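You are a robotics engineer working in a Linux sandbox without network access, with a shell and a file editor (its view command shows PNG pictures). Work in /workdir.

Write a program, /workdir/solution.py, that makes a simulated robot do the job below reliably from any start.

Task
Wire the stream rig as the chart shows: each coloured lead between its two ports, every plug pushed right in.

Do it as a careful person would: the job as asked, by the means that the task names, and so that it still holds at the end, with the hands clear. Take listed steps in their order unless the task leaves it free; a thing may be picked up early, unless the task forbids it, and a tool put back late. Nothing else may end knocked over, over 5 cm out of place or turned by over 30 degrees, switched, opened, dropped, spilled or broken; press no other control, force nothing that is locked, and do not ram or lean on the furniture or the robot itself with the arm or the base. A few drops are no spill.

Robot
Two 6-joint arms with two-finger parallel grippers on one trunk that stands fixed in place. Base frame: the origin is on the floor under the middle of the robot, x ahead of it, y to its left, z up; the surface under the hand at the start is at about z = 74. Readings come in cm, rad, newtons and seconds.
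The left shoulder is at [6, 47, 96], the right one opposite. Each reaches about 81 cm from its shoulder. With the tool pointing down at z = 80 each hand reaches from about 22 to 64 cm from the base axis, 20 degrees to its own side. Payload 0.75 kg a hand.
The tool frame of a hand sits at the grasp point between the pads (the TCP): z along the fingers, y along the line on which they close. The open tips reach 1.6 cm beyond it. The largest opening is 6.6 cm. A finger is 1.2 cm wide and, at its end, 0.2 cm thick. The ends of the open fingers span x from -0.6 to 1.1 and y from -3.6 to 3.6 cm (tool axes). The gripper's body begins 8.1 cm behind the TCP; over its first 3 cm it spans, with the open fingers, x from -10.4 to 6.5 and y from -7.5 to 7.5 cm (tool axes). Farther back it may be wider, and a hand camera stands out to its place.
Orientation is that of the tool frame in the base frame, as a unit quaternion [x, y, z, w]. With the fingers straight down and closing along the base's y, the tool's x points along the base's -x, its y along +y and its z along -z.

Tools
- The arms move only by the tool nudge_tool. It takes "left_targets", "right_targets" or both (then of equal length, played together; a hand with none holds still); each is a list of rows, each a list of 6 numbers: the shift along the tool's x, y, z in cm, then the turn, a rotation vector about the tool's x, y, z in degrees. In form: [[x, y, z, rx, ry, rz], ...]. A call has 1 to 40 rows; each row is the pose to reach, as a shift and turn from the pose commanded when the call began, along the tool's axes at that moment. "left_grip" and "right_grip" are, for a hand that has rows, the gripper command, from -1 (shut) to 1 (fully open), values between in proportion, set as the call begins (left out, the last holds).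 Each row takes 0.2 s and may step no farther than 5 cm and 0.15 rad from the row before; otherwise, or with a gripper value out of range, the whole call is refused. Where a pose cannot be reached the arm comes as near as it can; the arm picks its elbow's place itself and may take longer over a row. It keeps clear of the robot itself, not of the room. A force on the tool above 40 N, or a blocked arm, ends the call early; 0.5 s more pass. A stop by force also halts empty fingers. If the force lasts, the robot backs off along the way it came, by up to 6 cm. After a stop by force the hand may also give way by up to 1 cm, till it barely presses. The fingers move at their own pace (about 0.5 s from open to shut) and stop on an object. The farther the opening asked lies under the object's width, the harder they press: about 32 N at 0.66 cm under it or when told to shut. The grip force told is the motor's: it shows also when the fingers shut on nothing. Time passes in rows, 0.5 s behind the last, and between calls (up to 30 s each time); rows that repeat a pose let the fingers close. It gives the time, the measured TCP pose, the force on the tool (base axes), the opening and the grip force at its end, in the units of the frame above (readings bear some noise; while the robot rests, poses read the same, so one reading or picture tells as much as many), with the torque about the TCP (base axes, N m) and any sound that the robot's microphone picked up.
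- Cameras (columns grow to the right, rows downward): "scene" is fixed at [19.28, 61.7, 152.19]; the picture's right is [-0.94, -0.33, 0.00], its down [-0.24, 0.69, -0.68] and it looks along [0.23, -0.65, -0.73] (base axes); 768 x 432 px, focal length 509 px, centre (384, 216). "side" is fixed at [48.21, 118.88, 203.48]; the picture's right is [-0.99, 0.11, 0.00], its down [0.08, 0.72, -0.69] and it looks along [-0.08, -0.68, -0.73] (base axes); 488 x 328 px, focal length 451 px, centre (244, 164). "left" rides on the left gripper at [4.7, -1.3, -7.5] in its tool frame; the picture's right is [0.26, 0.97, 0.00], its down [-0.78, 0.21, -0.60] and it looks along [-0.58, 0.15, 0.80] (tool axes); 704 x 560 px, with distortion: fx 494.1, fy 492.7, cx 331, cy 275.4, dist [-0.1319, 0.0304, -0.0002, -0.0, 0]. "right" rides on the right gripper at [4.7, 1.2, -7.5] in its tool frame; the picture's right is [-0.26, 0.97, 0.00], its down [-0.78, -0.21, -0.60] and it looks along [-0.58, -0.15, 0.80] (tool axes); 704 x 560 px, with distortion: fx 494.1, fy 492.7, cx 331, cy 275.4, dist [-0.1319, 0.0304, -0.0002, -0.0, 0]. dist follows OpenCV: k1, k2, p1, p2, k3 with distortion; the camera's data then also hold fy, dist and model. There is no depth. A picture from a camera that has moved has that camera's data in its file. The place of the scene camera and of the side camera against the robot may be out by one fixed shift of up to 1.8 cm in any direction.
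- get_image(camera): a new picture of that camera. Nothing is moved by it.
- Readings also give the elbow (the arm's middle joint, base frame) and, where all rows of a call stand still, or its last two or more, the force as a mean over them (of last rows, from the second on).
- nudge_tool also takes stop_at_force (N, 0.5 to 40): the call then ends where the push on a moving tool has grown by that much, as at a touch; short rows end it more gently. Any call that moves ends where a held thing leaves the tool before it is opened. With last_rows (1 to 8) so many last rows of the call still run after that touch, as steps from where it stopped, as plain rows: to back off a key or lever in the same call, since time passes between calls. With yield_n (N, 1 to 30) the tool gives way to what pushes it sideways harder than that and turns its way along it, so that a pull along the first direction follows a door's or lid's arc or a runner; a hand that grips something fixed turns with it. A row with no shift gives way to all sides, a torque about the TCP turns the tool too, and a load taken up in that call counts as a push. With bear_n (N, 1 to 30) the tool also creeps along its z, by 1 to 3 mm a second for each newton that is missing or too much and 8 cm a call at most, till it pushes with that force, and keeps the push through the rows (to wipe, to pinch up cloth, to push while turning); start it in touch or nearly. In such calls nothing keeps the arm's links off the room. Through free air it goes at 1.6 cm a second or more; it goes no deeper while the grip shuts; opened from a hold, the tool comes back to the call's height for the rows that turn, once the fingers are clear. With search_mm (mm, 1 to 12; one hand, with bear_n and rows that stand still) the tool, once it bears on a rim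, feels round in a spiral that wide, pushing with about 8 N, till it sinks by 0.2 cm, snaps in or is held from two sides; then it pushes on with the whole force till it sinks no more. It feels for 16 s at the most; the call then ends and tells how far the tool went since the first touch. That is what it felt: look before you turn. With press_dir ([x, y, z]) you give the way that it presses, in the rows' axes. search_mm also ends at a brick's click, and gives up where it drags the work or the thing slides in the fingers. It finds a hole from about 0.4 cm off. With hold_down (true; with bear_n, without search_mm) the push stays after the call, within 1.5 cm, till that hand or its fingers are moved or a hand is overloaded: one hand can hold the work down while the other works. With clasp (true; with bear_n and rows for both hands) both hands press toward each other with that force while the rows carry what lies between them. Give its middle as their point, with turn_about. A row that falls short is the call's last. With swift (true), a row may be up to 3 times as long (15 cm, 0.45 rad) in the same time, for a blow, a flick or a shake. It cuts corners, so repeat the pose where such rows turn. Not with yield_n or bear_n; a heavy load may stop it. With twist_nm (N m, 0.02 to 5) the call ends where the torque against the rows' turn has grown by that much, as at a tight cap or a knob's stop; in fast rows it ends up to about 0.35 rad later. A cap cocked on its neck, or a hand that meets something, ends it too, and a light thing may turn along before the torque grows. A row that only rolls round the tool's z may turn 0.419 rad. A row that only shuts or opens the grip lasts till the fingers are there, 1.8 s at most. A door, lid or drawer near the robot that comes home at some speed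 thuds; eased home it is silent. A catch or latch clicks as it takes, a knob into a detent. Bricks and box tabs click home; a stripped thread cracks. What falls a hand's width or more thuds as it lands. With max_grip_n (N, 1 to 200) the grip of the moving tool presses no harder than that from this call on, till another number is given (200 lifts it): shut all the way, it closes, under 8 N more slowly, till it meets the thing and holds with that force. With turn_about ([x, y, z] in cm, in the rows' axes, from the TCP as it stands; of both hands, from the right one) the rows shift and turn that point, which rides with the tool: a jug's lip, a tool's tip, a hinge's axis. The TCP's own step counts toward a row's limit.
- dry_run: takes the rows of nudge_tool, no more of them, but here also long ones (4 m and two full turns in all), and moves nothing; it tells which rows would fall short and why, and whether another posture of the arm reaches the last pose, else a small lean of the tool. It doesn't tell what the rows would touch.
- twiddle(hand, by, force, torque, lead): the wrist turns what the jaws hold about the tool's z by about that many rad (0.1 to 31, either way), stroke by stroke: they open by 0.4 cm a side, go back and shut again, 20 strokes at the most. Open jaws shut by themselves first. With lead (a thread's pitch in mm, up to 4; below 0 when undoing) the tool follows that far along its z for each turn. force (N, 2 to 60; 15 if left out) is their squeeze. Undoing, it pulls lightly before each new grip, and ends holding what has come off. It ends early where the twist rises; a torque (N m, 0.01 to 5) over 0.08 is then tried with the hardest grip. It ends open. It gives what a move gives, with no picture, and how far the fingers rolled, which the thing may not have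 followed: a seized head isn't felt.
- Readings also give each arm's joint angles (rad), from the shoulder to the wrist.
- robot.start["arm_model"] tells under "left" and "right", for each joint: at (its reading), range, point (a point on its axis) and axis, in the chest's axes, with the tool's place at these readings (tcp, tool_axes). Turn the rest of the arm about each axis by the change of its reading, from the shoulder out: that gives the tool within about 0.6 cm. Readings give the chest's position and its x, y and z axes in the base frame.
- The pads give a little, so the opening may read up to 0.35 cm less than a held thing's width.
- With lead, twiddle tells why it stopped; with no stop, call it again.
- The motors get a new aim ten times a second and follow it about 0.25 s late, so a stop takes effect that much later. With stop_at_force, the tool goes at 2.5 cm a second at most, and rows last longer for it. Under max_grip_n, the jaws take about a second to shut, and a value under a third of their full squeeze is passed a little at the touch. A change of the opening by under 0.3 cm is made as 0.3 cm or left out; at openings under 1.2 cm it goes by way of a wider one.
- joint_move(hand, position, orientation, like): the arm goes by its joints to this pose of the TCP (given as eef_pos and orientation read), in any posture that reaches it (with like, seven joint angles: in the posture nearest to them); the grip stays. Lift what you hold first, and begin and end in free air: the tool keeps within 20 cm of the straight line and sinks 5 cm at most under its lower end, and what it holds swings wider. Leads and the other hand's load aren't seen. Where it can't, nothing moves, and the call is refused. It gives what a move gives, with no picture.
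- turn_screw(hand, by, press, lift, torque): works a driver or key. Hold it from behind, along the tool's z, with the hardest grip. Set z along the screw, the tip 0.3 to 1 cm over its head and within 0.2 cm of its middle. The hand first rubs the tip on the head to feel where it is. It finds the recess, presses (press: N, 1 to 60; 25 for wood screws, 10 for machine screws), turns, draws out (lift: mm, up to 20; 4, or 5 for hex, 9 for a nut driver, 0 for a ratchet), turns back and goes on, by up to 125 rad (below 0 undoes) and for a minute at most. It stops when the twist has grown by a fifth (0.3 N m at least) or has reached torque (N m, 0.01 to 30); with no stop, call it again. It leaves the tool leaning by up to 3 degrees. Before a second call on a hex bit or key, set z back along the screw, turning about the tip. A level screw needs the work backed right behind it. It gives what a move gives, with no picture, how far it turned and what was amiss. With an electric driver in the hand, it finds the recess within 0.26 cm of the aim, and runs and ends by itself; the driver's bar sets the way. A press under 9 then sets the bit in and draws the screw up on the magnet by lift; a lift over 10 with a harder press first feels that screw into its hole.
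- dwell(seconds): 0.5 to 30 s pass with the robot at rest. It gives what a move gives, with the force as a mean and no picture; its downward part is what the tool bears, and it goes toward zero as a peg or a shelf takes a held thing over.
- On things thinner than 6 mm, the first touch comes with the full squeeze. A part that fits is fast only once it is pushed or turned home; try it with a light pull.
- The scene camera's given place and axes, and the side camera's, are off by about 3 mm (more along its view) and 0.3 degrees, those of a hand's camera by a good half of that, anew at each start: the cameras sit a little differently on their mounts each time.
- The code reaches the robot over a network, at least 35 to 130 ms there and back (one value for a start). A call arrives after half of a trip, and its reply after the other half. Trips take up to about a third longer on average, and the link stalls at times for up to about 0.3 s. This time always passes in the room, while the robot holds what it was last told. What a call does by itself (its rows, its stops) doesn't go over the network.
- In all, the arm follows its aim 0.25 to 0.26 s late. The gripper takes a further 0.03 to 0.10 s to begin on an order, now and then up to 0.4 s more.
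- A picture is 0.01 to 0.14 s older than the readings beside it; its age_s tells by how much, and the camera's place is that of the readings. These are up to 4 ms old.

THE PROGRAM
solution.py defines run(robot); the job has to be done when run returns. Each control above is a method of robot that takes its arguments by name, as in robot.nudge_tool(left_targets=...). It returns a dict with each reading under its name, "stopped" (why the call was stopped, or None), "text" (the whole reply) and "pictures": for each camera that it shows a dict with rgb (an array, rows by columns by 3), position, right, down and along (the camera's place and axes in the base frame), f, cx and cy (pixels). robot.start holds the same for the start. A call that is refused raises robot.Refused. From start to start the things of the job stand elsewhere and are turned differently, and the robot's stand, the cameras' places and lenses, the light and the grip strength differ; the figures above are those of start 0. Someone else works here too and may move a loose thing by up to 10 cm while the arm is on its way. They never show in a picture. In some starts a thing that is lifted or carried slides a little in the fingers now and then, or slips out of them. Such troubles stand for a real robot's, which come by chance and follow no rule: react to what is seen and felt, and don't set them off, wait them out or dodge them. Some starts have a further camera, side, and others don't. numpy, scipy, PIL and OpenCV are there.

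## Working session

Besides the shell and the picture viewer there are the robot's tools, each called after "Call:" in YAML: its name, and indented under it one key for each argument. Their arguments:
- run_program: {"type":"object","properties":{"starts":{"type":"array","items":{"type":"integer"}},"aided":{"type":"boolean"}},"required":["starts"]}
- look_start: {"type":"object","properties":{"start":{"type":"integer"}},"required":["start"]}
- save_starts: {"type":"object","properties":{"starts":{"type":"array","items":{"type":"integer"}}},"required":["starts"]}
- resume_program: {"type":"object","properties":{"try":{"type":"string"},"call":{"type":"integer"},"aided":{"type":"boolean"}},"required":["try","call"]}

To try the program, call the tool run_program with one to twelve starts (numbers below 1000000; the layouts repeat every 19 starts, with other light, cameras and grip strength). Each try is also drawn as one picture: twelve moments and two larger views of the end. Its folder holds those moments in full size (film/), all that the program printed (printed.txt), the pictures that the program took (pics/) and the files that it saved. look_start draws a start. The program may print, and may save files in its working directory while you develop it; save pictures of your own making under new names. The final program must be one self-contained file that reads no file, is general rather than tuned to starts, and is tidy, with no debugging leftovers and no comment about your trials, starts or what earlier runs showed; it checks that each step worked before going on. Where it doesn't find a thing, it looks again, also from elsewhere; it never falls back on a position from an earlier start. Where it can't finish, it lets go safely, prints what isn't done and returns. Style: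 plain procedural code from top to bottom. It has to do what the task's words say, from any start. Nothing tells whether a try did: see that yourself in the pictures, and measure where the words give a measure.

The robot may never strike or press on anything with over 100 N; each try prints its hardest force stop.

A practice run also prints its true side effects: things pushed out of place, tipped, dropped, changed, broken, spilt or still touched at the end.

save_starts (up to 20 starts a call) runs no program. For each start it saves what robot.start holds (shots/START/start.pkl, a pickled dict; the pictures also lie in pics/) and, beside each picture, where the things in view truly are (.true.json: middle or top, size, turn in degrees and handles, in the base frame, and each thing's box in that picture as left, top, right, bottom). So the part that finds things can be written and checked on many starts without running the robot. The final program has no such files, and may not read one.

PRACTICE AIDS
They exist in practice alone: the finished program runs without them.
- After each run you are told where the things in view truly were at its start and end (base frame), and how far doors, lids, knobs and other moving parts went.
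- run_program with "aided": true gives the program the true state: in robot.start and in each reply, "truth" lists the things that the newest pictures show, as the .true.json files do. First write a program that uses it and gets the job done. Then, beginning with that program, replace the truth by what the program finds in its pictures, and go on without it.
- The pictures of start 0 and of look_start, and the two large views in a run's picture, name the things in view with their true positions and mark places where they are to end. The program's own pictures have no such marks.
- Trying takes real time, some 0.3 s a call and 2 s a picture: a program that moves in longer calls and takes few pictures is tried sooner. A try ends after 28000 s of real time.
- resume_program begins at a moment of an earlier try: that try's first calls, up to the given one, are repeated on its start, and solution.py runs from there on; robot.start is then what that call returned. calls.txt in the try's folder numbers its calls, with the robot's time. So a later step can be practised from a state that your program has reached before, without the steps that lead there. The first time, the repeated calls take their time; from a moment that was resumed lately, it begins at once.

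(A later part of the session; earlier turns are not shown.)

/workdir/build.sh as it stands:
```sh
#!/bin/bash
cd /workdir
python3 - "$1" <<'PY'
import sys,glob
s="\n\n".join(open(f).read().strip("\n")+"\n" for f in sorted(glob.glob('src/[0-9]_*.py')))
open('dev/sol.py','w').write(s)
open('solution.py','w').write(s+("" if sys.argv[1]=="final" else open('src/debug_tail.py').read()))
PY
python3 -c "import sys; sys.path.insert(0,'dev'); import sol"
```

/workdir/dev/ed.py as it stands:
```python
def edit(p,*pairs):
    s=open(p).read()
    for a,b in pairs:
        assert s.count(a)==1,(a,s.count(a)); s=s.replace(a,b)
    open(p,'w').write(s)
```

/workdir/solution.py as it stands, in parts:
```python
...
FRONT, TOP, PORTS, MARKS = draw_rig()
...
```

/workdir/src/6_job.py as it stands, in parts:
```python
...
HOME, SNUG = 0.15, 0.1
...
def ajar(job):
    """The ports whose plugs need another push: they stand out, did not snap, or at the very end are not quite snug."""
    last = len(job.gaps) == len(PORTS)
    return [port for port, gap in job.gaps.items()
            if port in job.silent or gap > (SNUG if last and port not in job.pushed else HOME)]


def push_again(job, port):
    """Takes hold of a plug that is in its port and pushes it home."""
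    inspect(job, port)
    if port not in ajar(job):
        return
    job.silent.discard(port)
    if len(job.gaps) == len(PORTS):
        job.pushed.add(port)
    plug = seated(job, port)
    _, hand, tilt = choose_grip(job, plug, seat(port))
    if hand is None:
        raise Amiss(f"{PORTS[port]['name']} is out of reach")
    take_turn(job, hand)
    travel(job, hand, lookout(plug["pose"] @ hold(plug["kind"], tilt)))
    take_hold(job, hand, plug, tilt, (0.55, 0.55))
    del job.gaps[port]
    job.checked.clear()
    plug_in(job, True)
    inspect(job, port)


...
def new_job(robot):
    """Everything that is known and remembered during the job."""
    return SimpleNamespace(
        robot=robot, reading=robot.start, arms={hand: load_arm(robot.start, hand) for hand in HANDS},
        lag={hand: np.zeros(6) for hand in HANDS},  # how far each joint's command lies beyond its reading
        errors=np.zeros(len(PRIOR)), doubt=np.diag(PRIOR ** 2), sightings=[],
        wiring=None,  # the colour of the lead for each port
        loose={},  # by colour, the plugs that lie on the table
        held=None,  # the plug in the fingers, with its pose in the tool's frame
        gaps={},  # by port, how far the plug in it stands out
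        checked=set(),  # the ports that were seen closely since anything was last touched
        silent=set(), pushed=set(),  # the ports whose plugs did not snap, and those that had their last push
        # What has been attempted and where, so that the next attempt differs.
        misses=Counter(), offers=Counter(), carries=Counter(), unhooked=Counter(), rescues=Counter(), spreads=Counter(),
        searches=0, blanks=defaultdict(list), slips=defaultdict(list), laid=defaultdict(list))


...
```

```bash
cd /workdir && PYTHONPATH=dev python3 - <<'PY'
from ed import edit
edit('src/6_job.py',
("gap > (SNUG if last and port not in job.pushed else HOME)]","gap > (SNUG if last and job.pushes[port] < 2 else HOME)]"),
("""    if len(job.gaps) == len(PORTS):
        job.pushed.add(port)
""","""    job.pushes[port] += len(job.gaps) == len(PORTS)
"""),
("""        silent=set(), pushed=set(),  # the ports whose plugs did not snap, and those that had their last push
""","""        silent=set(),  # the ports whose plugs did not snap
"""),
("""        searches=0, blanks""","""        pushes=Counter(), searches=0, blanks"""),
)
PY
grep -n "pushed" src/*.py; ./build.sh final; awk 'length>120{print FILENAME": "FNR}' solution.py; wc solution.py; grep -n -i -E "debug|print\(|open\(|pickle|truth|start [0-9]|trial" solution.py; python3 -m pyflakes solution.py 2>&1 | head; cat src/3_plug.py src/4_table.py
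```

```text
src/1_core.py:5:pushed into its port or a whole lead is carried to a better place. At the end every plug is looked at in its port.
  2004  13673 101353 solution.py
1969:            print(f"The {hand} hand could not be parked: {trouble}.")
1995:            print(f"Setback: {trouble}.")
2001:        print("Every plug was seen to be home in its port.")
2004:        print(f"Not done: {undone or 'the last check'}.")
python3.13: No module named pyflakes
# ---- Seeing plugs ----

HUES = {"red": 3, "orange": 25, "yellow": 48, "green": 133, "blue": 220, "purple": 271, "black": None}
# The body's size, the radius of its edges and the length of the tip that goes into the port.
PLUGS = {"LAN": dict(long=2.58, wide=1.51, tall=1.41, edge=0.2, tip=1.15),
         "USB": dict(long=2.97, wide=1.68, tall=1.12, edge=0.17, tip=0.92),
         "VIDEO": dict(long=2.97, wide=2.08, tall=1.2, edge=0.19, tip=0.92),
         "JACK": dict(long=3.18, wide=1.5, tall=1.5, edge=0.1, tip=3.0)}
BOOT, LEAD_SPAN = 0.9, 35.0


def ring(x, radius):
    return [(x, radius * np.cos(a), radius * np.sin(a)) for a in np.arange(32) * np.pi / 16]


def plug_parts(kind):
    """Point clouds of a plug's body, boot and first bit of cable; x runs from the body's front along the tip."""
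    size = PLUGS[kind]
    edge, back = size["edge"], -size["long"]
    ends, wide, tall = (-edge, back + edge), size["wide"] / 2 - edge, size["tall"] / 2 - edge
    if kind == "JACK":
        core = np.vstack([ring(x, wide) for x in ends])
    else:
        core = np.array(list(itertools.product(ends, (-wide, wide), (-tall, tall))))
    ball = np.vstack([ring(np.sin(a), np.cos(a)) for a in np.linspace(-np.pi / 2, np.pi / 2, 9) * 0.999])
    boot = np.vstack([ring(back, 0.41), ring(back - BOOT, 0.28)])
    cable = np.vstack([ring(back - BOOT + 0.1, 0.28), ring(back - BOOT - 0.6, 0.4)])
    return core[(core @ ball.T).argmax(0)] + edge * ball, boot, cable


PARTS = {kind: plug_parts(kind) for kind in PLUGS}


def lying(kind, x, y, yaw, on_edge=False):
    """The pose of a plug that lies on the table with its middle at this place."""
    size = PLUGS[kind]
    height = size["wide" if on_edge else "tall"] / 2
    centre = frame(turn([0, 0, yaw]) @ turn([on_edge * np.pi / 2, 0, 0]), [x, y, height])
    return centre @ frame(position=[size["long"] / 2, 0, 0])


def seat(port, out=0.0):
    """The pose of a plug that stands this far out of a port."""
    return frame(position=[-out, PORTS[port]["y"], PORT_Z])


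def along(plug, distance):
    return apply(plug["pose"], [distance, 0, 0])


def middle(plug):
    return along(plug, -PLUGS[plug["kind"]]["long"] / 2)


def tail(plug):
    return along(plug, -PLUGS[plug["kind"]]["long"] - BOOT)


def colour_map(hsv, colour):
    """How much of each pixel a thing of this colour covers, from 0 to 1."""
    hue, saturation, value = hsv
    if colour == "black":
        amount = np.log(0.68 / np.clip(value, 0.27, 0.68)) * (saturation < 0.4)
        solid, floor = (value < 0.56) & (saturation < 0.3), 0.55
    else:
        off = abs((hue - HUES[colour] + 180) % 360 - 180) / (11 if HUES[colour] < 60 else 22)
        amount = saturation * value * np.clip(2.5 - 1.5 * off, 0, 1)
        solid, floor = (off < 1) & (saturation > 0.4) & (value > 0.2), 0.15
    near = np.ones((7, 7), np.uint8)
    return amount / np.maximum(cv2.dilate(amount, near), floor) * cv2.dilate(np.uint8(solid), near)


def tint(view, blank=None):
    """Adds a map for each lead's colour to the view, taken against a blank surface (the table, if none is marked)."""
    if blank is None:
        x, y, _ = np.moveaxis(plane_points(view["camera"], 2, 0.0), 2, 0)
        blank = (x < -0.5) & (x > -20) & (abs(y) < 43)
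    blank = blank & view["free"] & (np.ptp(view["rgb"], axis=2) < 0.3 * view["grey"])
    white = np.median(view["rgb"][blank], 0) if blank.sum() > 2000 else np.full(3, 115.0)
    balanced = np.float32(cv2.GaussianBlur(np.maximum(view["rgb"], 0), (0, 0), 0.8) / white)
    hsv = cv2.split(cv2.cvtColor(balanced, cv2.COLOR_RGB2HSV))
    covers = {colour: colour_map(hsv, colour) for colour in HUES}
    dark = np.uint8((hsv[2] < 0.34) & (hsv[1] < 0.2))
    return view | covers | {"leads": np.max(list(covers.values()), 0), "dark": dark}


def silhouette(view, plug, scale=1.0):
    mask = np.zeros(SIZE[::-1], np.uint8)
    corners = apply(plug["pose"], np.vstack(PARTS[plug["kind"]][:2]) * [1, scale, scale])
    if ((corners - view["camera"][:3, 3]) @ view["camera"][:3, 2]).min() > 1:
        cv2.fillPoly(mask, [cv2.convexHull(np.int32(project(view["camera"], corners)))], 1)
    return mask > 0


def obstacles(view, plug, colours):
    """Where leads of these colours surely are; the rig, the plug itself and the shadow round it are left out."""
    deep = cv2.dilate(cv2.erode(view["dark"], np.ones((3, 3), np.uint8)), np.ones((9, 9), np.uint8))
    deep &= silhouette(view, plug) | ~silhouette(view, plug, 1.6)
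    covers = {colour: view[colour] for colour in HUES} | {"black": view["black"] * deep}
    covers[plug["colour"]] = covers[plug["colour"]] * ~silhouette(view, plug, 1.15)
    found = np.any([covers[colour] > 0.5 for colour in colours], 0)
    found &= plane_points(view["camera"], 2, 0)[..., 0] < -0.7
    return cv2.morphologyEx(np.uint8(found), cv2.MORPH_OPEN, np.ones((5, 5), np.uint8))


def sample(picture, pixels):
    pixels = np.float32(pixels).reshape(-1, pixels.shape[-2], 2)
    return cv2.remap(np.float32(picture), pixels, None, cv2.INTER_LINEAR)


def outline(parts, eye):
    """Points along the outline of body and boot as an eye at this pose in the plug's frame sees it, and the normals."""
    hulls = []
    for cloud in parts:
        pixels = np.float32(project(eye, cloud))
        order = cv2.convexHull(pixels, returnPoints=False)[:, 0]
        hulls.append((cloud[np.r_[order, order[0]]], pixels[np.r_[order, order[0]]]))
    points, normals = [], []
    for (cloud, pixels), count in zip(hulls, (90, 36)):
        way = np.r_[0, np.cumsum(np.linalg.norm(np.diff(pixels, axis=0), axis=1))]
        stations = (np.arange(count) + 0.5) / count * way[-1]
        sides = np.diff(pixels, axis=0)[np.searchsorted(way, stations) - 1]
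        normal = sides[:, ::-1] * [1, -1] / np.linalg.norm(sides, axis=1)[:, None]
        spots = np.transpose([np.interp(stations, way, column) for column in cloud.T])
        probes = project(eye, spots) + 2.5 * normal
        clear = [all(cv2.pointPolygonTest(other, tuple(probe), True) < -1 for _, other in hulls) for probe in probes]
        points.append(spots[clear])
        normals.append(normal[clear])
    return np.vstack(points), np.vstack(normals)


def find_edges(view, cover, pixels, normals, reach):
    """How far out along each normal the colour ends, how sharply, and whether the fingers leave that place in sight."""
    steps = np.arange(-reach - 3, reach + 4)
    lines = pixels[:, None] + normals[:, None] * steps[:, None]
    profile, free = sample(cover, lines), sample(view["clear"], lines) > 0.99
    windows = np.lib.stride_tricks.sliding_window_view
    drops = windows(profile, 7, 1) @ np.array([1, 1, 1, 0, -1, -1, -1]) / 3 * windows(free, 7, 1).all(2)
    best = (drops * (1 - 0.3 * abs(steps[3:-3]) / reach))[:, 1:-1].argmax(1) + 1
    a, b, c = (drops[np.arange(len(best)), best + k] for k in (-1, 0, 1))
    fine = np.clip((a - c) / np.minimum(2 * (a - 2 * b + c), -1e-6), -0.5, 0.5)
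    return best - reach + fine, b, free[:, reach:reach + 7].all(1)


def fit_plug(view, colour, kind, guess, spread, reaches):
    """Lays a plug's outline on its coloured patch; gives the plug with the shares of the outline seen and matched."""
    stiffness, pose, cover, camera = np.linalg.inv(spread), guess, view[colour], view["camera"]
    for reach in reaches:
        points, normals = outline(PARTS[kind], inverse(pose) @ camera)
        pixels = project(camera, apply(pose, points))
        offsets, sharpness, seen = find_edges(view, cover, pixels, normals, reach)
        edges = pixels + normals * offsets[:, None]
        for tolerance in (reach, reach / 2, reach / 3):
            spots = apply(pose, points)
            now = project(camera, spots)
            misses = ((edges - now) * normals).sum(1)
            outward = ((project(camera, spots + 1e-4 * np.eye(3)[:, None]) - now) * normals).sum(2).T / 1e-4
            slopes = np.c_[outward, np.cross(spots - pose[:3, 3], outward)]
            weights = seen * (sharpness > 0.35) / (1 + (misses / tolerance) ** 2) ** 2 / 2.0 ** 2
            pull = slopes.T @ (weights * misses) - stiffness @ step_between(guess, pose)
            pose = shifted(pose, np.linalg.solve(slopes.T @ (slopes * weights[:, None]) + stiffness, pull))
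    matched = seen & (sharpness > 0.35) & (abs(misses) < 1.8)
    rim = pixels - 1.5 * normals
    seen &= matched | (sample(view["leads"], rim)[0] < sample(cover, rim)[0] + 0.5)
    match = matched.sum() / max(seen.sum(), 1)
    return {"colour": colour, "kind": kind, "pose": pose, "match": match, "seen": seen.mean()}


def fit_lying(view, colour, kind, x, y, yaw, on_edge=False):
    """Fits a plug that lies about this middle; its worth also counts a cable behind it and none before it."""
    long, axes = PLUGS[kind]["long"], np.kron(np.eye(2), turn([0, 0, yaw]))
    guess, spread = lying(kind, x, y, yaw, on_edge), axes @ np.diag([1.0, 1.0, 0.1, 0.05, 0.05, 0.3]) ** 2 @ axes.T
    near = np.linalg.norm(guess[:3, 3] - view["camera"][:3, 3]) < 30
    fit = fit_plug(view, colour, kind, guess, spread, (14, 8, 5, 4) if near else (7, 4, 4))
    stations = np.r_[1.2, 1.4, 1.6, -long - np.array([0.6, 1.0, 1.4]), -long / 2 + np.array([-1, 0, 1])]
    spots = np.array([along(fit, station) for station in stations])
    covered = sample(view[colour], project(view["camera"], spots)) * (spots[:, 0] < -1)
    before, behind, body = covered.reshape(3, 3).mean(1)
    worth = fit["match"] * min(1, fit["seen"] / 0.7) + 0.2 * (behind - before + body - 2) - 0.08 * on_edge
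    return fit | {"worth": worth}


def plug_pattern(kind, yaw):
    """A filter, on cells of 0.2 cm, that answers to a plug and its boot with bare table round them."""
    long, wide = PLUGS[kind]["long"] / 2, PLUGS[kind]["wide"] / 2
    u, v = np.meshgrid(*[np.arange(-20, 21) * 0.2] * 2, indexing="ij")
    ahead, across = u * np.cos(yaw) + v * np.sin(yaw), abs(v * np.cos(yaw) - u * np.sin(yaw))
    beyond = np.maximum(abs(ahead) - long, across - wide)
    rear = (ahead < 0) & (ahead > -long - 1.8)
    body, boot = beyond < 0, rear & (across < 0.3) & (beyond > 0)
    around = (beyond > 0.3) & (beyond < 1) & ~(rear & (across < 0.6))
    return np.float32(0.8 * body / body.sum() + 0.2 * boot / boot.sum() - around / around.sum())


def find_plugs(view, colour, kind):
    """The patches of this colour in the view that may be plugs lying on the table."""
    x, y = np.meshgrid(np.arange(-32, 3, 0.2), np.arange(-50, 50, 0.2), indexing="ij")
    pixels = project(view["camera"], np.dstack([x, y, np.full(x.shape, PLUGS[kind]["tall"] / 2)]))
    top = sample(np.clip(2 * view[colour] - 0.2, 0, 1) * view["clear"], pixels) * (x < 0) * (x > -29) * (abs(y) < 46)
    rows, columns = np.nonzero(cv2.blur(top, (7, 7)) > 0.5)
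    if not len(rows):
        return []
    area = np.s_[max(0, rows.min() - 25):rows.max() + 25, max(0, columns.min() - 25):columns.max() + 25]
    x, y, top = x[area], y[area], top[area]
    yaws = np.arange(24) * np.pi / 12
    scores = [cv2.filter2D(top, -1, plug_pattern(kind, yaw), borderType=cv2.BORDER_CONSTANT) for yaw in yaws]
    best, found = np.max(scores, 0), []
    for _ in range(5):
        spot = np.unravel_index(best.argmax(), best.shape)
        if best[spot] < 0.5:
            break
        yaw, fits = yaws[np.argmax([score[spot] for score in scores])], []
        for flip, on_edge in ((0, False), (np.pi, False), (0, True), (np.pi, True))[:2 if kind == "JACK" else 4]:
            if all(fit["worth"] < 0.88 for fit in fits):
                fits.append(fit_lying(view, colour, kind, x[spot], y[spot], yaw + flip, on_edge))
        found.append(max(fits, key=lambda fit: fit["worth"]))
        best[np.hypot(x - x[spot], y - y[spot]) < 1.9] = 0
    return found


def best_plugs(fits, count):
    """The worthiest of these fits that can be different plugs of one lead."""
    kept = []
    for fit in sorted(fits, key=lambda fit: -fit["worth"]):
        spans = [np.linalg.norm((middle(fit) - middle(other))[:2]) for other in kept]
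        if fit["worth"] > 0.5 and all(1.3 < span < LEAD_SPAN for span in spans):
            kept.append(fit)
    return kept[:count]
# ---- How the leads lie on the table ----

CELL, TABLE_EDGE, TABLE_END = 0.2, -27.5, 44.0
# The cells of the table's map, at the height of a cable.
TABLE = np.stack(np.meshgrid(np.arange(-38, 0, CELL), np.arange(-50, 50, CELL), 0.45, indexing="ij"), -1)[:, :, 0]
# How well a lead counts as showing where the picture can't tell.
HALF_SHOWN = 0.54


def overhang(point):
    """How far a point lies beyond the table's near edge or its ends."""
    return max(TABLE_EDGE - point[0], abs(point[1]) - TABLE_END)


def cell_of(points):
    cells = np.int32(np.round((np.asarray(points)[..., :2] - TABLE[0, 0, :2]) / CELL))
    return tuple(np.moveaxis(np.clip(cells, 0, np.array(TABLE.shape[:2]) - 1), -1, 0))


def map_table(views):
    """For each colour, how much of each cell it covers in the nearest view; and which cells were in sight."""
    covers, nearest = dict.fromkeys(HUES, 0), np.inf
    for view in views:
        pixels, distance = project(view["camera"], TABLE), np.linalg.norm(TABLE - view["camera"][:3, 3], axis=2)
        better = (sample(view["free"], pixels) > 0.99) & (TABLE[..., 0] > TABLE_EDGE) & (distance < nearest)
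        covers = {colour: np.where(better, sample(view[colour], pixels), covers[colour]) for colour in HUES}
        nearest = np.where(better, distance, nearest)
    return covers, np.isfinite(nearest)


def course(line, k, reach=3):
    """The way that a line runs at this point."""
    return np.arctan2(*(line[k + reach] - line[k - reach])[::-1])


def trace(toll, start, yaw, end=None):
    """The smooth line of a cable's length, in steps of 0.5 cm, that costs least toll; to the end, if that is known."""
    bends = np.array([0, -0.07, 0.07, -0.2, 0.2, -0.42, 0.42])
    lines, courses, costs, best = start[None, None], np.array([yaw]), np.zeros(1), (np.inf, None)
    for count in range(1, 72):
        parents, courses = np.repeat(np.arange(len(costs)), len(bends)), (courses[:, None] + bends).ravel()
        points = lines[parents, -1] + 0.5 * np.c_[np.cos(courses), np.sin(courses)]
        costs = (costs[:, None] + 2 * bends ** 2).ravel() + toll[cell_of(points)]
        rest = 0 * points if end is None else end - points
        left, veer = np.linalg.norm(rest, axis=1), abs(wrapped(np.arctan2(*rest.T[::-1]) - courses))
        order = np.argsort(costs + np.maximum(0, left + veer * np.minimum(left / 4, 2) - (33 - count / 2)))
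        keys = np.int64(np.c_[points / 0.25, courses / 0.2] + 500) @ [1, 1000, 1000000]
        keep = order[np.sort(np.unique(keys[order], return_index=True)[1])[:700]]
        lines = np.concatenate([lines[parents[keep]], points[keep, None]], 1)
        courses, costs = courses[keep], costs[keep]
        totals = costs + 4 * left[keep] + 0.5 * max(0, 54 - count)
        if totals.min() < best[0] and count >= (58 if end is None else 40):
            best = (totals.min(), lines[totals.argmin()])
    return best[1]


def rooted(views, plug):
    """Adds the place on the table's map at which the plug's cable starts."""
    eye, end = views[int(middle(plug)[1] < 0)]["camera"][:3, 3], tail(plug)
    return plug | {"root": (eye + (end - eye) * (eye[2] - 0.45) / (eye[2] - end[2]))[:2]}


def cable_from(covers, seen, plug, end=None):
    """The line of the cable that starts at this plug, in steps of one cell."""
    toll = np.where(seen, 0.6 * (1 - covers[plug["colour"]]) + 1.4 * (1 - np.max(list(covers.values()), 0)), 0.4)
    cable = trace(toll, plug["root"], heading(plug["pose"]) + np.pi, end)
    stations = np.arange(0, len(cable) - 1, CELL / 0.5)
    return np.transpose([np.interp(stations, np.arange(len(cable)), column) for column in cable.T])


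def lost_mate(covers, seen, plug):
    """A stand-in for the plug that was not found at the other end of this one's cable."""
    cable = cable_from(covers, seen, plug)
    end = frame(turn([0, 0, course(cable, len(cable) - 4)]), [*cable[-1], 0.6])
    pose = end @ frame(position=[PLUGS[plug["kind"]]["long"] + BOOT, 0, 0])
    return plug | {"pose": pose, "root": cable[-1], "lost": True}


def follow_lead(covers, seen, plugs):
    """A lead's line from tip to tip, in steps of one cell, and how surely it is uppermost at each point."""
    colour, size = plugs[0]["colour"], PLUGS[plugs[0]["kind"]]
    if "lost" in plugs[0]:
        cable = cable_from(covers, seen, plugs[1])[::-1]
    else:
        cable = cable_from(covers, seen, plugs[0], plugs[1]["root"])
    stations = np.arange(size["tip"], -size["long"] - BOOT, -CELL)
    first, second = (np.array([along(plug, station) - tail(plug) for station in stations])[:, :2] + plug["root"]
                     for plug in plugs)
    line = np.vstack([first, cable, second[::-1]])
    bare = np.r_[stations > -0.4, np.zeros(len(cable), bool), stations[::-1] > -0.4]
    across = line + np.gradient(line, axis=0)[:, ::-1] * [1, -1] * np.array([-0.7, 0, 0.7])[:, None, None]
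    shown = sample(covers[colour], (across - TABLE[0, 0, :2])[..., ::-1] / CELL).max(0)
    shown = np.where(seen[cell_of(line)] & ~bare, shown, HALF_SHOWN)
    shown = cv2.erode(np.float32(shown), np.ones((3, 1), np.uint8)).ravel()
    return line, np.full(len(line), HALF_SHOWN) if colour == "black" else shown


def meetings(a, b):
    """The numbers of the steps, along each of two lines, at which they cross."""
    a_step, b_step, between = np.diff(a, axis=0)[:, None], np.diff(b, axis=0)[None], b[None, :-1] - a[:-1, None]
    area, on_a, on_b = (u[..., 0] * v[..., 1] - u[..., 1] * v[..., 0] + 1e-12
                        for u, v in ((a_step, b_step), (between, b_step), (between, a_step)))
    return np.argwhere((abs(on_a / area - 0.5) < 0.5) & (abs(on_b / area - 0.5) < 0.5))


def crossings(first, second):
    """For each place where two leads cross: its number along the first, and how much better the first shows there."""
    (a, a_shown), (b, b_shown) = first, second
    return [(i, a_shown[i:i + 2].min() - b_shown[j:j + 2].min()) for i, j in meetings(a, b)]


def finger_zone(plug, reach):
    """Points beside a plug's body where the fingertips go, by side, distance from the body and place along it."""
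    size = PLUGS[plug["kind"]]
    stations = np.linspace(-0.9, 0.5, 5) - size["long"] / 2
    side, out, ahead = np.meshgrid([1, -1], size["wide"] / 2 + reach, stations, indexing="ij")
    level = frame(turn([0, 0, heading(plug["pose"])]), [*plug["pose"][:2, 3], 0.45])
    return apply(level, np.stack([ahead, side * out, 0 * out], -1))


def describe_table(covers, seen, plugs):
    """The colour maps, each lead's line, which lead lies under which and where, and which lead crowds each plug."""
    leads = [follow_lead(covers, seen, plugs[k:k + 2]) for k in range(0, len(plugs), 2)]
    under, passes = np.zeros((len(leads),) * 2, bool), [[] for _ in leads]
    for a, b in itertools.permutations(range(len(leads)), 2):
        found = crossings(leads[a], leads[b])
        passes[a] += [(k, margin, b) for k, margin in found]
        under[a, b] = sum(margin for _, margin in found) < 0 or any(margin < -0.15 for _, margin in found)
    crowded = np.zeros((len(plugs), len(leads)))
    for k, plug in enumerate(plugs):
        zone = np.vstack([finger_zone(plug, np.array([0.1, 0.4, 0.7])).reshape(-1, 3), middle(plug)])
        for lead, (line, _) in enumerate(leads):
            thick = abs(np.arange(len(line)) - len(line) / 2) > 80
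            gaps = np.linalg.norm(line[:, None] - zone[:, :2], axis=2).min(1) - 0.5 * thick
            crowded[k, lead] = np.clip(1.5 - 2 * gaps.min(), 0, 1) * (lead != k // 2)
    lines = {plug["colour"]: line for plug, (line, _) in zip(plugs[::2], leads)}
    return SimpleNamespace(plugs=plugs, covers=covers, lines=lines, under=under, passes=passes, crowded=crowded)
```

```bash
cd /workdir && cat src/5_plan.py; sed -n 290,306p src/6_job.py
```

```text
# ---- Planning the order of work ----
# A beam search over rough states of the table. A set of states is a dict of arrays with one row for each state.
# Plugs 2k and 2k + 1 belong to lead k, the one for the port farther left first.

# A carried lead is laid with its bend at APEX_X and its plugs at LAID_X, LAID_SPAN apart, about one of PLACES in y.
APEX_X, LAID_X, LAID_SPAN = -26.0, -10.0, 7.0
PLACES = np.arange(-33, 33.1, 1.5)
# How far a plug can go from its mate before it drags that along, and how far one hand can take it.
DRAG_SPAN, HAND_SPAN = 16.5, 45.0
BEAM = 500


def shoulder(job, hand):
    return apply(inverse(rig_pose(job)), job.arms[hand]["points"][1])


def nearest_pinch(job):
    """The least x at which a cable that runs across the table is easily pinched."""
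    return max(TABLE_EDGE, TRUNK_X + 7 - rig_pose(job)[0, 3])


def stretching(stretch):
    return np.where(stretch < 59, np.maximum(0, stretch - 55) ** 2 / 12, 12)


def reach_costs(job, x, y, yaw=0.0):
    """A rough cost for holding a plug at these places, for each hand and lean (the last axis)."""
    costs = []
    for hand, (back, awkward) in itertools.product(HANDS, ((5.5, 0), (9.5, 0.05), (14, 0.3))):
        base = shoulder(job, hand)
        costs.append(awkward + stretching(np.hypot(x - back * np.cos(yaw) - base[0], y - back * np.sin(yaw) - base[1])))
    return np.stack(costs, -1)


def lift_costs(job, y):
    """A rough cost for holding a whole lead up over these places, for each hand (the last axis)."""
    base = np.transpose([shoulder(job, hand) for hand in HANDS])
    aside = abs(y[:, None] - base[1]) - 14
    return stretching(np.sqrt((APEX_X + 12 - base[0]) ** 2 + aside ** 2 + (36 - base[2]) ** 2))


def hemmed(state, facts, x, y):
    """How badly the seated plugs and the cables that hang from them hem in a plug that lies at this place."""
    near, sag = np.clip((x + 8) / 3, 0, 1)[:, None], np.clip((x + 4) / 6, -1.3, 0)[:, None] ** 2
    spans = facts.homes - facts.homes[facts.mates]
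    cables = facts.homes - facts.ends * sag * spans ** 2 / 120 * state["seated"][:, facts.mates]
    close = np.clip(1 - abs(y[:, None] - cables) / (2.8 + 2.7 * near), 0, 1)
    return ((1.5 + 4.5 * near) * close * state["seated"]).sum(1)


def overlap(first, second):
    return np.maximum(0, np.minimum(first[..., 1], second[..., 1]) - np.maximum(first[..., 0], second[..., 0]))


def unfinished(state):
    return ~(state["seated"][:, ::2] & state["seated"][:, 1::2])


def unbegun(state):
    return ~(state["seated"][:, ::2] | state["seated"][:, 1::2])


def half_done(state):
    return state["seated"][:, ::2] ^ state["seated"][:, 1::2]


def pulling(span, outward):
    """The cost of seating a lead's first plug, by how far it then is from its mate and how far it moves away."""
    return 0.14 * np.maximum(0, span - DRAG_SPAN) + 0.3 * (span > DRAG_SPAN) + 0.8 * np.clip(-outward - 1, 0, 10)


def sprung(x, span):
    """The angle to which its cable turns a plug that lies at this x, this far to the side of its seated mate."""
    return np.clip(0.037 * span - 0.066 * x - 0.29, 0, 1.2)


def outlook(state, facts):
    """A rough cost of what lies ahead: leads that are out of place, that are covered or that lie in others' way."""
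    y, waiting = state["y"], unbegun(state)
    pulls = pulling((facts.homes - y[:, facts.mates]) * facts.ends, (facts.homes - y) * facts.ends)
    astray = np.minimum(np.minimum(pulls[:, ::2], pulls[:, 1::2]), 1.2) + 2 * (abs(y - facts.homes)[:, ::2] > HAND_SPAN)
    pairs = waiting[..., None] & waiting[:, None] & ~np.eye(waiting.shape[1], dtype=bool)
    in_way = np.minimum(overlap(state["extent"][:, :, None], facts.beds) / 3, 1) * pairs
    mutual = np.minimum(in_way, in_way.swapaxes(1, 2))
    return ((astray + 0.5 * state["under"].any(2)) * waiting + 0.4 * mutual.sum(2) + 0.3 * in_way.max(2)).sum(1)


def branch(states, allowed):
    """A copy of a state for each move that is allowed in it, the copies' row numbers, and the moves."""
    parent, *move = np.nonzero(allowed)
    return {key: values[parent] for key, values in states.items()}, np.arange(len(parent)), *move


def lay(state, lead, extent, move):
    """Notes a move that leaves a lead uppermost across this extent in y; gives its overlap with unfinished leads."""
    rows = np.arange(len(lead))
    covered = overlap(extent[:, None], state["extent"])
    covered[rows, lead] = 0
    state["extent"][rows, lead], state["moved"][rows, lead] = extent, True
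    state["under"][rows, lead], state["under"][rows, :, lead] = False, covered > 1.8
    state["moves"][rows, (state["moves"][..., 0] < 0).argmax(1)] = move
    return covered * unfinished(state)


def seatings(job, facts, states):
    """All states that seating one more plug leads to; a loose mate is drawn along."""
    state, rows, plug = branch(states, ~states["seated"])
    x, y, yaw = state["x"], state["y"], state["yaw"]
    lead, mate, end, home = plug // 2, plug ^ 1, facts.ends[plug], facts.homes[plug]
    first, fresh = ~state["seated"][rows, mate], ~state["moved"][rows, lead]
    span, outward = (home - y[rows, mate]) * end, (home - y[rows, plug]) * end
    reach = reach_costs(job, x[rows, plug], y[rows, plug], yaw[rows, plug]) + facts.at_port[plug]
    state["cost"] += (np.minimum(reach.min(1), facts.at_port[plug].min(1) + 2)
                      + hemmed(state, facts, x[rows, plug], y[rows, plug])
                      + first * (pulling(span, outward) + half_done(state).sum(1))
                      + fresh * (facts.awkward[plug] + (facts.crowded[plug] * ~state["moved"]).sum(1))
                      + (state["under"][rows, lead] * (0.7 + 3 * unfinished(state))).sum(1))
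    slack, skew = np.clip(15 - span, 0, 12), np.clip(-end * yaw[rows, mate], -0.7, 0.7)
    rest = 14.6 - slack * (1 - 0.25 * skew + 0.026 * (x[rows, plug] + outward))
    ahead = np.minimum(3.75 + 0.58 * (x[rows, mate] - rest), -2.5)
    for values, new in ((x, ahead), (y, home - end * rest), (yaw, -end * sprung(ahead, rest))):
        values[rows, mate] = np.where(first, new, values[rows, mate])
    y[rows, plug], state["seated"][rows, plug] = home, True
    before, after = state["extent"][rows, lead], np.sort(np.c_[home, y[rows, mate]], 1) + [-1.5, 1.5]
    passed = np.c_[np.minimum(before, after)[:, 0], np.maximum(before, after)[:, 1]]
    swept = overlap(passed[:, None], state["extent"]) * unfinished(state)
    swept[rows, lead] = 0
    covered = lay(state, lead, after, np.c_[plug, np.full(len(plug), np.nan)])
    state["cost"] += (0.6 * np.minimum(covered, 4) + 0.12 * first[:, None] * np.minimum(swept, 8)).sum(1)
    return state | {"total": state["cost"] + outlook(state, facts)}


def carryings(job, facts, states):
    """All states that carrying one whole lead to another place leads to."""
    free = unbegun(states) & (~half_done(states).any(1) | ~states["moved"].any(1))[:, None]
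    state, rows, lead, place = branch(states, free[..., None].repeat(len(PLACES), 2))
    plugs, goal, fresh = 2 * lead[:, None] + [0, 1], PLACES[place], ~state["moved"][rows, lead]
    sides = goal[:, None] + [LAID_SPAN / 2, -LAID_SPAN / 2]
    reach = lift_costs(job, state["y"][rows[:, None], plugs].mean(1)) + facts.at_place[place]
    state["cost"] += (1 + reach.min(1) + np.where(fresh, facts.tiresome[lead], facts.again)
                      + sum(hemmed(state, facts, np.full(len(lead), LAID_X), side) for side in sides.T) / 2
                      + (state["under"][rows, lead] * (2 + 4 * unfinished(state))).sum(1))
    for key, new in (("x", LAID_X), ("y", sides), ("yaw", 0)):
        state[key][rows[:, None], plugs] = new
    covered = lay(state, lead, sides[:, ::-1] + [-1.2, 1.2], np.c_[2 * lead, goal])
    state["cost"] += np.minimum(0.3 * covered, 1.2).sum(1)
    return state | {"total": state["cost"] + outlook(state, facts)}


def best_states(groups, count):
    """The cheapest of these states, leaving out those that are nearly alike."""
    states = {key: np.concatenate([group[key] for group in groups]) for key in groups[0]}
    order = np.argsort(states["total"])
    traits = np.c_[(states["y"][:, ::2] / 4).round(), states["seated"], states["moved"]][order]
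    keys = (traits @ np.sin(np.arange(traits.shape[1]) + 1)).round(6)
    keep = order[np.sort(np.unique(keys, return_index=True)[1])[:count]]
    return {key: values[keep] for key, values in states.items()}


def gather_facts(job, table):
    """What holds in every state: where each plug belongs, and what makes a plug or a lead hard to take as it lies."""
    plugs, mates = table.plugs, np.arange(len(table.plugs)) ^ 1
    homes = np.float32([PORTS[plug["port"]]["y"] for plug in plugs])
    lost = np.array(["lost" in plug for plug in plugs])
    awkward = [1.2 * job.misses[plug["port"]] + 0.6 * job.offers[plug["port"]] + 2 * (abs(plug["pose"][2, 2]) < 0.5)
               + 4 * (abs(heading(plug["pose"])) > 1.75) for plug in plugs]
    tiresome = [0.5 * job.carries[colour] + np.clip(nearest_pinch(job) - line[len(line) // 2, 0], 0, 2)
                for colour, line in table.lines.items()]
    return SimpleNamespace(homes=homes, mates=mates, ends=np.resize(np.int8([1, -1]), len(plugs)),
                           beds=homes.reshape(-1, 2)[:, ::-1] + np.float32([-1.5, 1.5]), crowded=table.crowded,
                           at_port=reach_costs(job, -1.4, homes), at_place=lift_costs(job, PLACES),
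                           awkward=awkward + 4 * (lost | lost[mates]), tiresome=np.array(tiresome),
                           again=0.3 + max(0, nearest_pinch(job) - APEX_X) / 2)


def plan(job, table):
    """The moves that wire the rig: (plug, None) seats a plug, and (plug, y) carries its lead to y."""
    plugs, facts = table.plugs, gather_facts(job, table)
    x, y, _ = np.float32([[middle(plug) for plug in plugs]]).transpose(2, 0, 1)
    extents = [(line[:, 1].min() - 0.6, line[:, 1].max() + 0.6) for line in table.lines.values()]
    states = {"x": x, "y": y, "yaw": np.float32([[heading(plug["pose"]) for plug in plugs]]),
              "seated": np.array([[plug["port"] in job.gaps for plug in plugs]]), "extent": np.float32([extents]),
              "moved": np.zeros((1, len(extents)), bool), "under": table.under[None],
              "cost": np.zeros(1), "moves": np.full((1, 5 * len(plugs), 2), -1, np.float32)}
    while not states["seated"].all():
        wired = [seatings(job, facts, states)]
        for _ in range(4):
            states = best_states([carryings(job, facts, states)], BEAM // 3)
            wired.append(seatings(job, facts, states))
        states = best_states(wired, BEAM)
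    return [(plugs[int(plug)], None if np.isnan(y) else y) for plug, y in states["moves"][0] if plug >= 0]


def knots(job, table):
    """For each pair of unfinished leads, whether each lies under the other, directly or by way of other such leads."""
    loose = np.array([plug["port"] not in job.gaps for plug in table.plugs]).reshape(-1, 2).any(1)
    below = table.under & np.outer(loose, loose)
    for lead in range(len(loose)):
        below = below | np.outer(below[:, lead], below[lead])
    return below & below.T & ~np.eye(len(loose), dtype=bool)


def unhookings(job, table):
    """Moves that undo a crossing of knotted leads: an uppermost end is swung about where it is first held down.

    Gives their costs, the plugs' numbers and the places (x, y, yaw) for the plugs, cheapest first.
    """
    knotted, lines, moves = knots(job, table), list(table.lines.values()), []
    for number, plug in enumerate(table.plugs):
        lead, size, port = number // 2, PLUGS[plug["kind"]], plug["port"]
        line, passes = lines[lead], table.passes[lead]
        if number % 2:
            line, passes = line[::-1], [(len(line) - 2 - k, margin, other) for k, margin, other in passes]
        held = min((k for k, margin, _ in passes if margin < 0), default=0)
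        undone = sum(k < held and knotted[lead, other] for k, _, other in passes)
        if port in job.gaps or "lost" in plug or not undone or not 30 < held < len(line) - 25:
            continue
        pivot = max(held - 8, (held + 1 + max(k for k, _, _ in passes if k < held)) // 2)
        others = [line[pivot + 5:] if other == lead else lines[other] for other in range(len(lines))]
        bodies = [along(other, -back) for other in table.plugs if other is not plug for back in (0, 1.3, 2.6)]
        things = np.vstack([np.c_[other, np.full(len(other), 0.25)] for other in others]
                           + [[x, y, 0.9] for x, y, _ in bodies])
        for yaw, more in itertools.product(np.arange(-1.5, 1.51, 0.04), (0, -1.5, 1.5, 3)):
            way = np.array([np.cos(yaw), np.sin(yaw)])
            tip = line[pivot] + (pivot * CELL + more) * way
            leg, place = np.linspace(tip, line[pivot], pivot), np.r_[tip - (size["tip"] + size["long"] / 2) * way, yaw]
            made = np.array([len(meetings(leg[[0, -1]], other)) for other in others])
            on_table = tip[0] < -1.2 and place[0] > TABLE_EDGE + 4 and abs(place[1]) < 41
            if made @ knotted[lead] < undone and not made[lead] and on_table and np.linalg.norm(tip - line[0]) < 22:
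                gap = (np.linalg.norm(leg[:22, None] - things[:, :2], axis=2) - things[:, 2]).min() - size["wide"] / 2
                bend = wrapped(yaw - course(line, pivot) - np.pi)
                cost = (0.7 * (made.sum() - undone) + 1.5 * max(0, 1.2 - gap) + 0.8 * bend ** 2 + 0.15 * abs(more)
                        + 0.3 * abs(yaw) + table.crowded[number].sum() + 1.2 * job.misses[port]
                        + 0.5 * job.unhooked[port])
                moves.append((cost, number, tuple(place)))
    return sorted(moves)
    With an entry, the fingers come down there shut and part what lies on the plug. A finger that lands on a neighbour
    eases off and sweeps that aside.
    """
    colour, size = plug["colour"], PLUGS[plug["kind"]]
    grasp = upright(plug) @ frame(position=[0, (room[0] - room[1]) / 2, 0]) @ hold(plug["kind"], tilt, lift)
    if entry is None:
        settle(job, hand, raised(grasp, grasp[2, 3] + 2.0), 0.2, 4, 3.0, size["wide"] + sum(room))
    else:
        above = raised(grasp, grasp[2, 3] + size["tall"] + 0.15 - lift)
        beside = frame(position=upright(plug)[:3, :3] @ entry) @ above
        go(job, hand, raised(beside, beside[2, 3] + 3.5), opening=0)
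        for pose in (beside, above):
            settle(job, hand, pose, 0.15, 2, 1.2)
        grip(job, hand, size["wide"] + sum(room))
    left = settle(job, hand, grasp, 0.2, 1, 1.2)
    if 0.2 < left < 0.8:
        left = settle(job, hand, grasp, 0.2, 1, 1.2)
```

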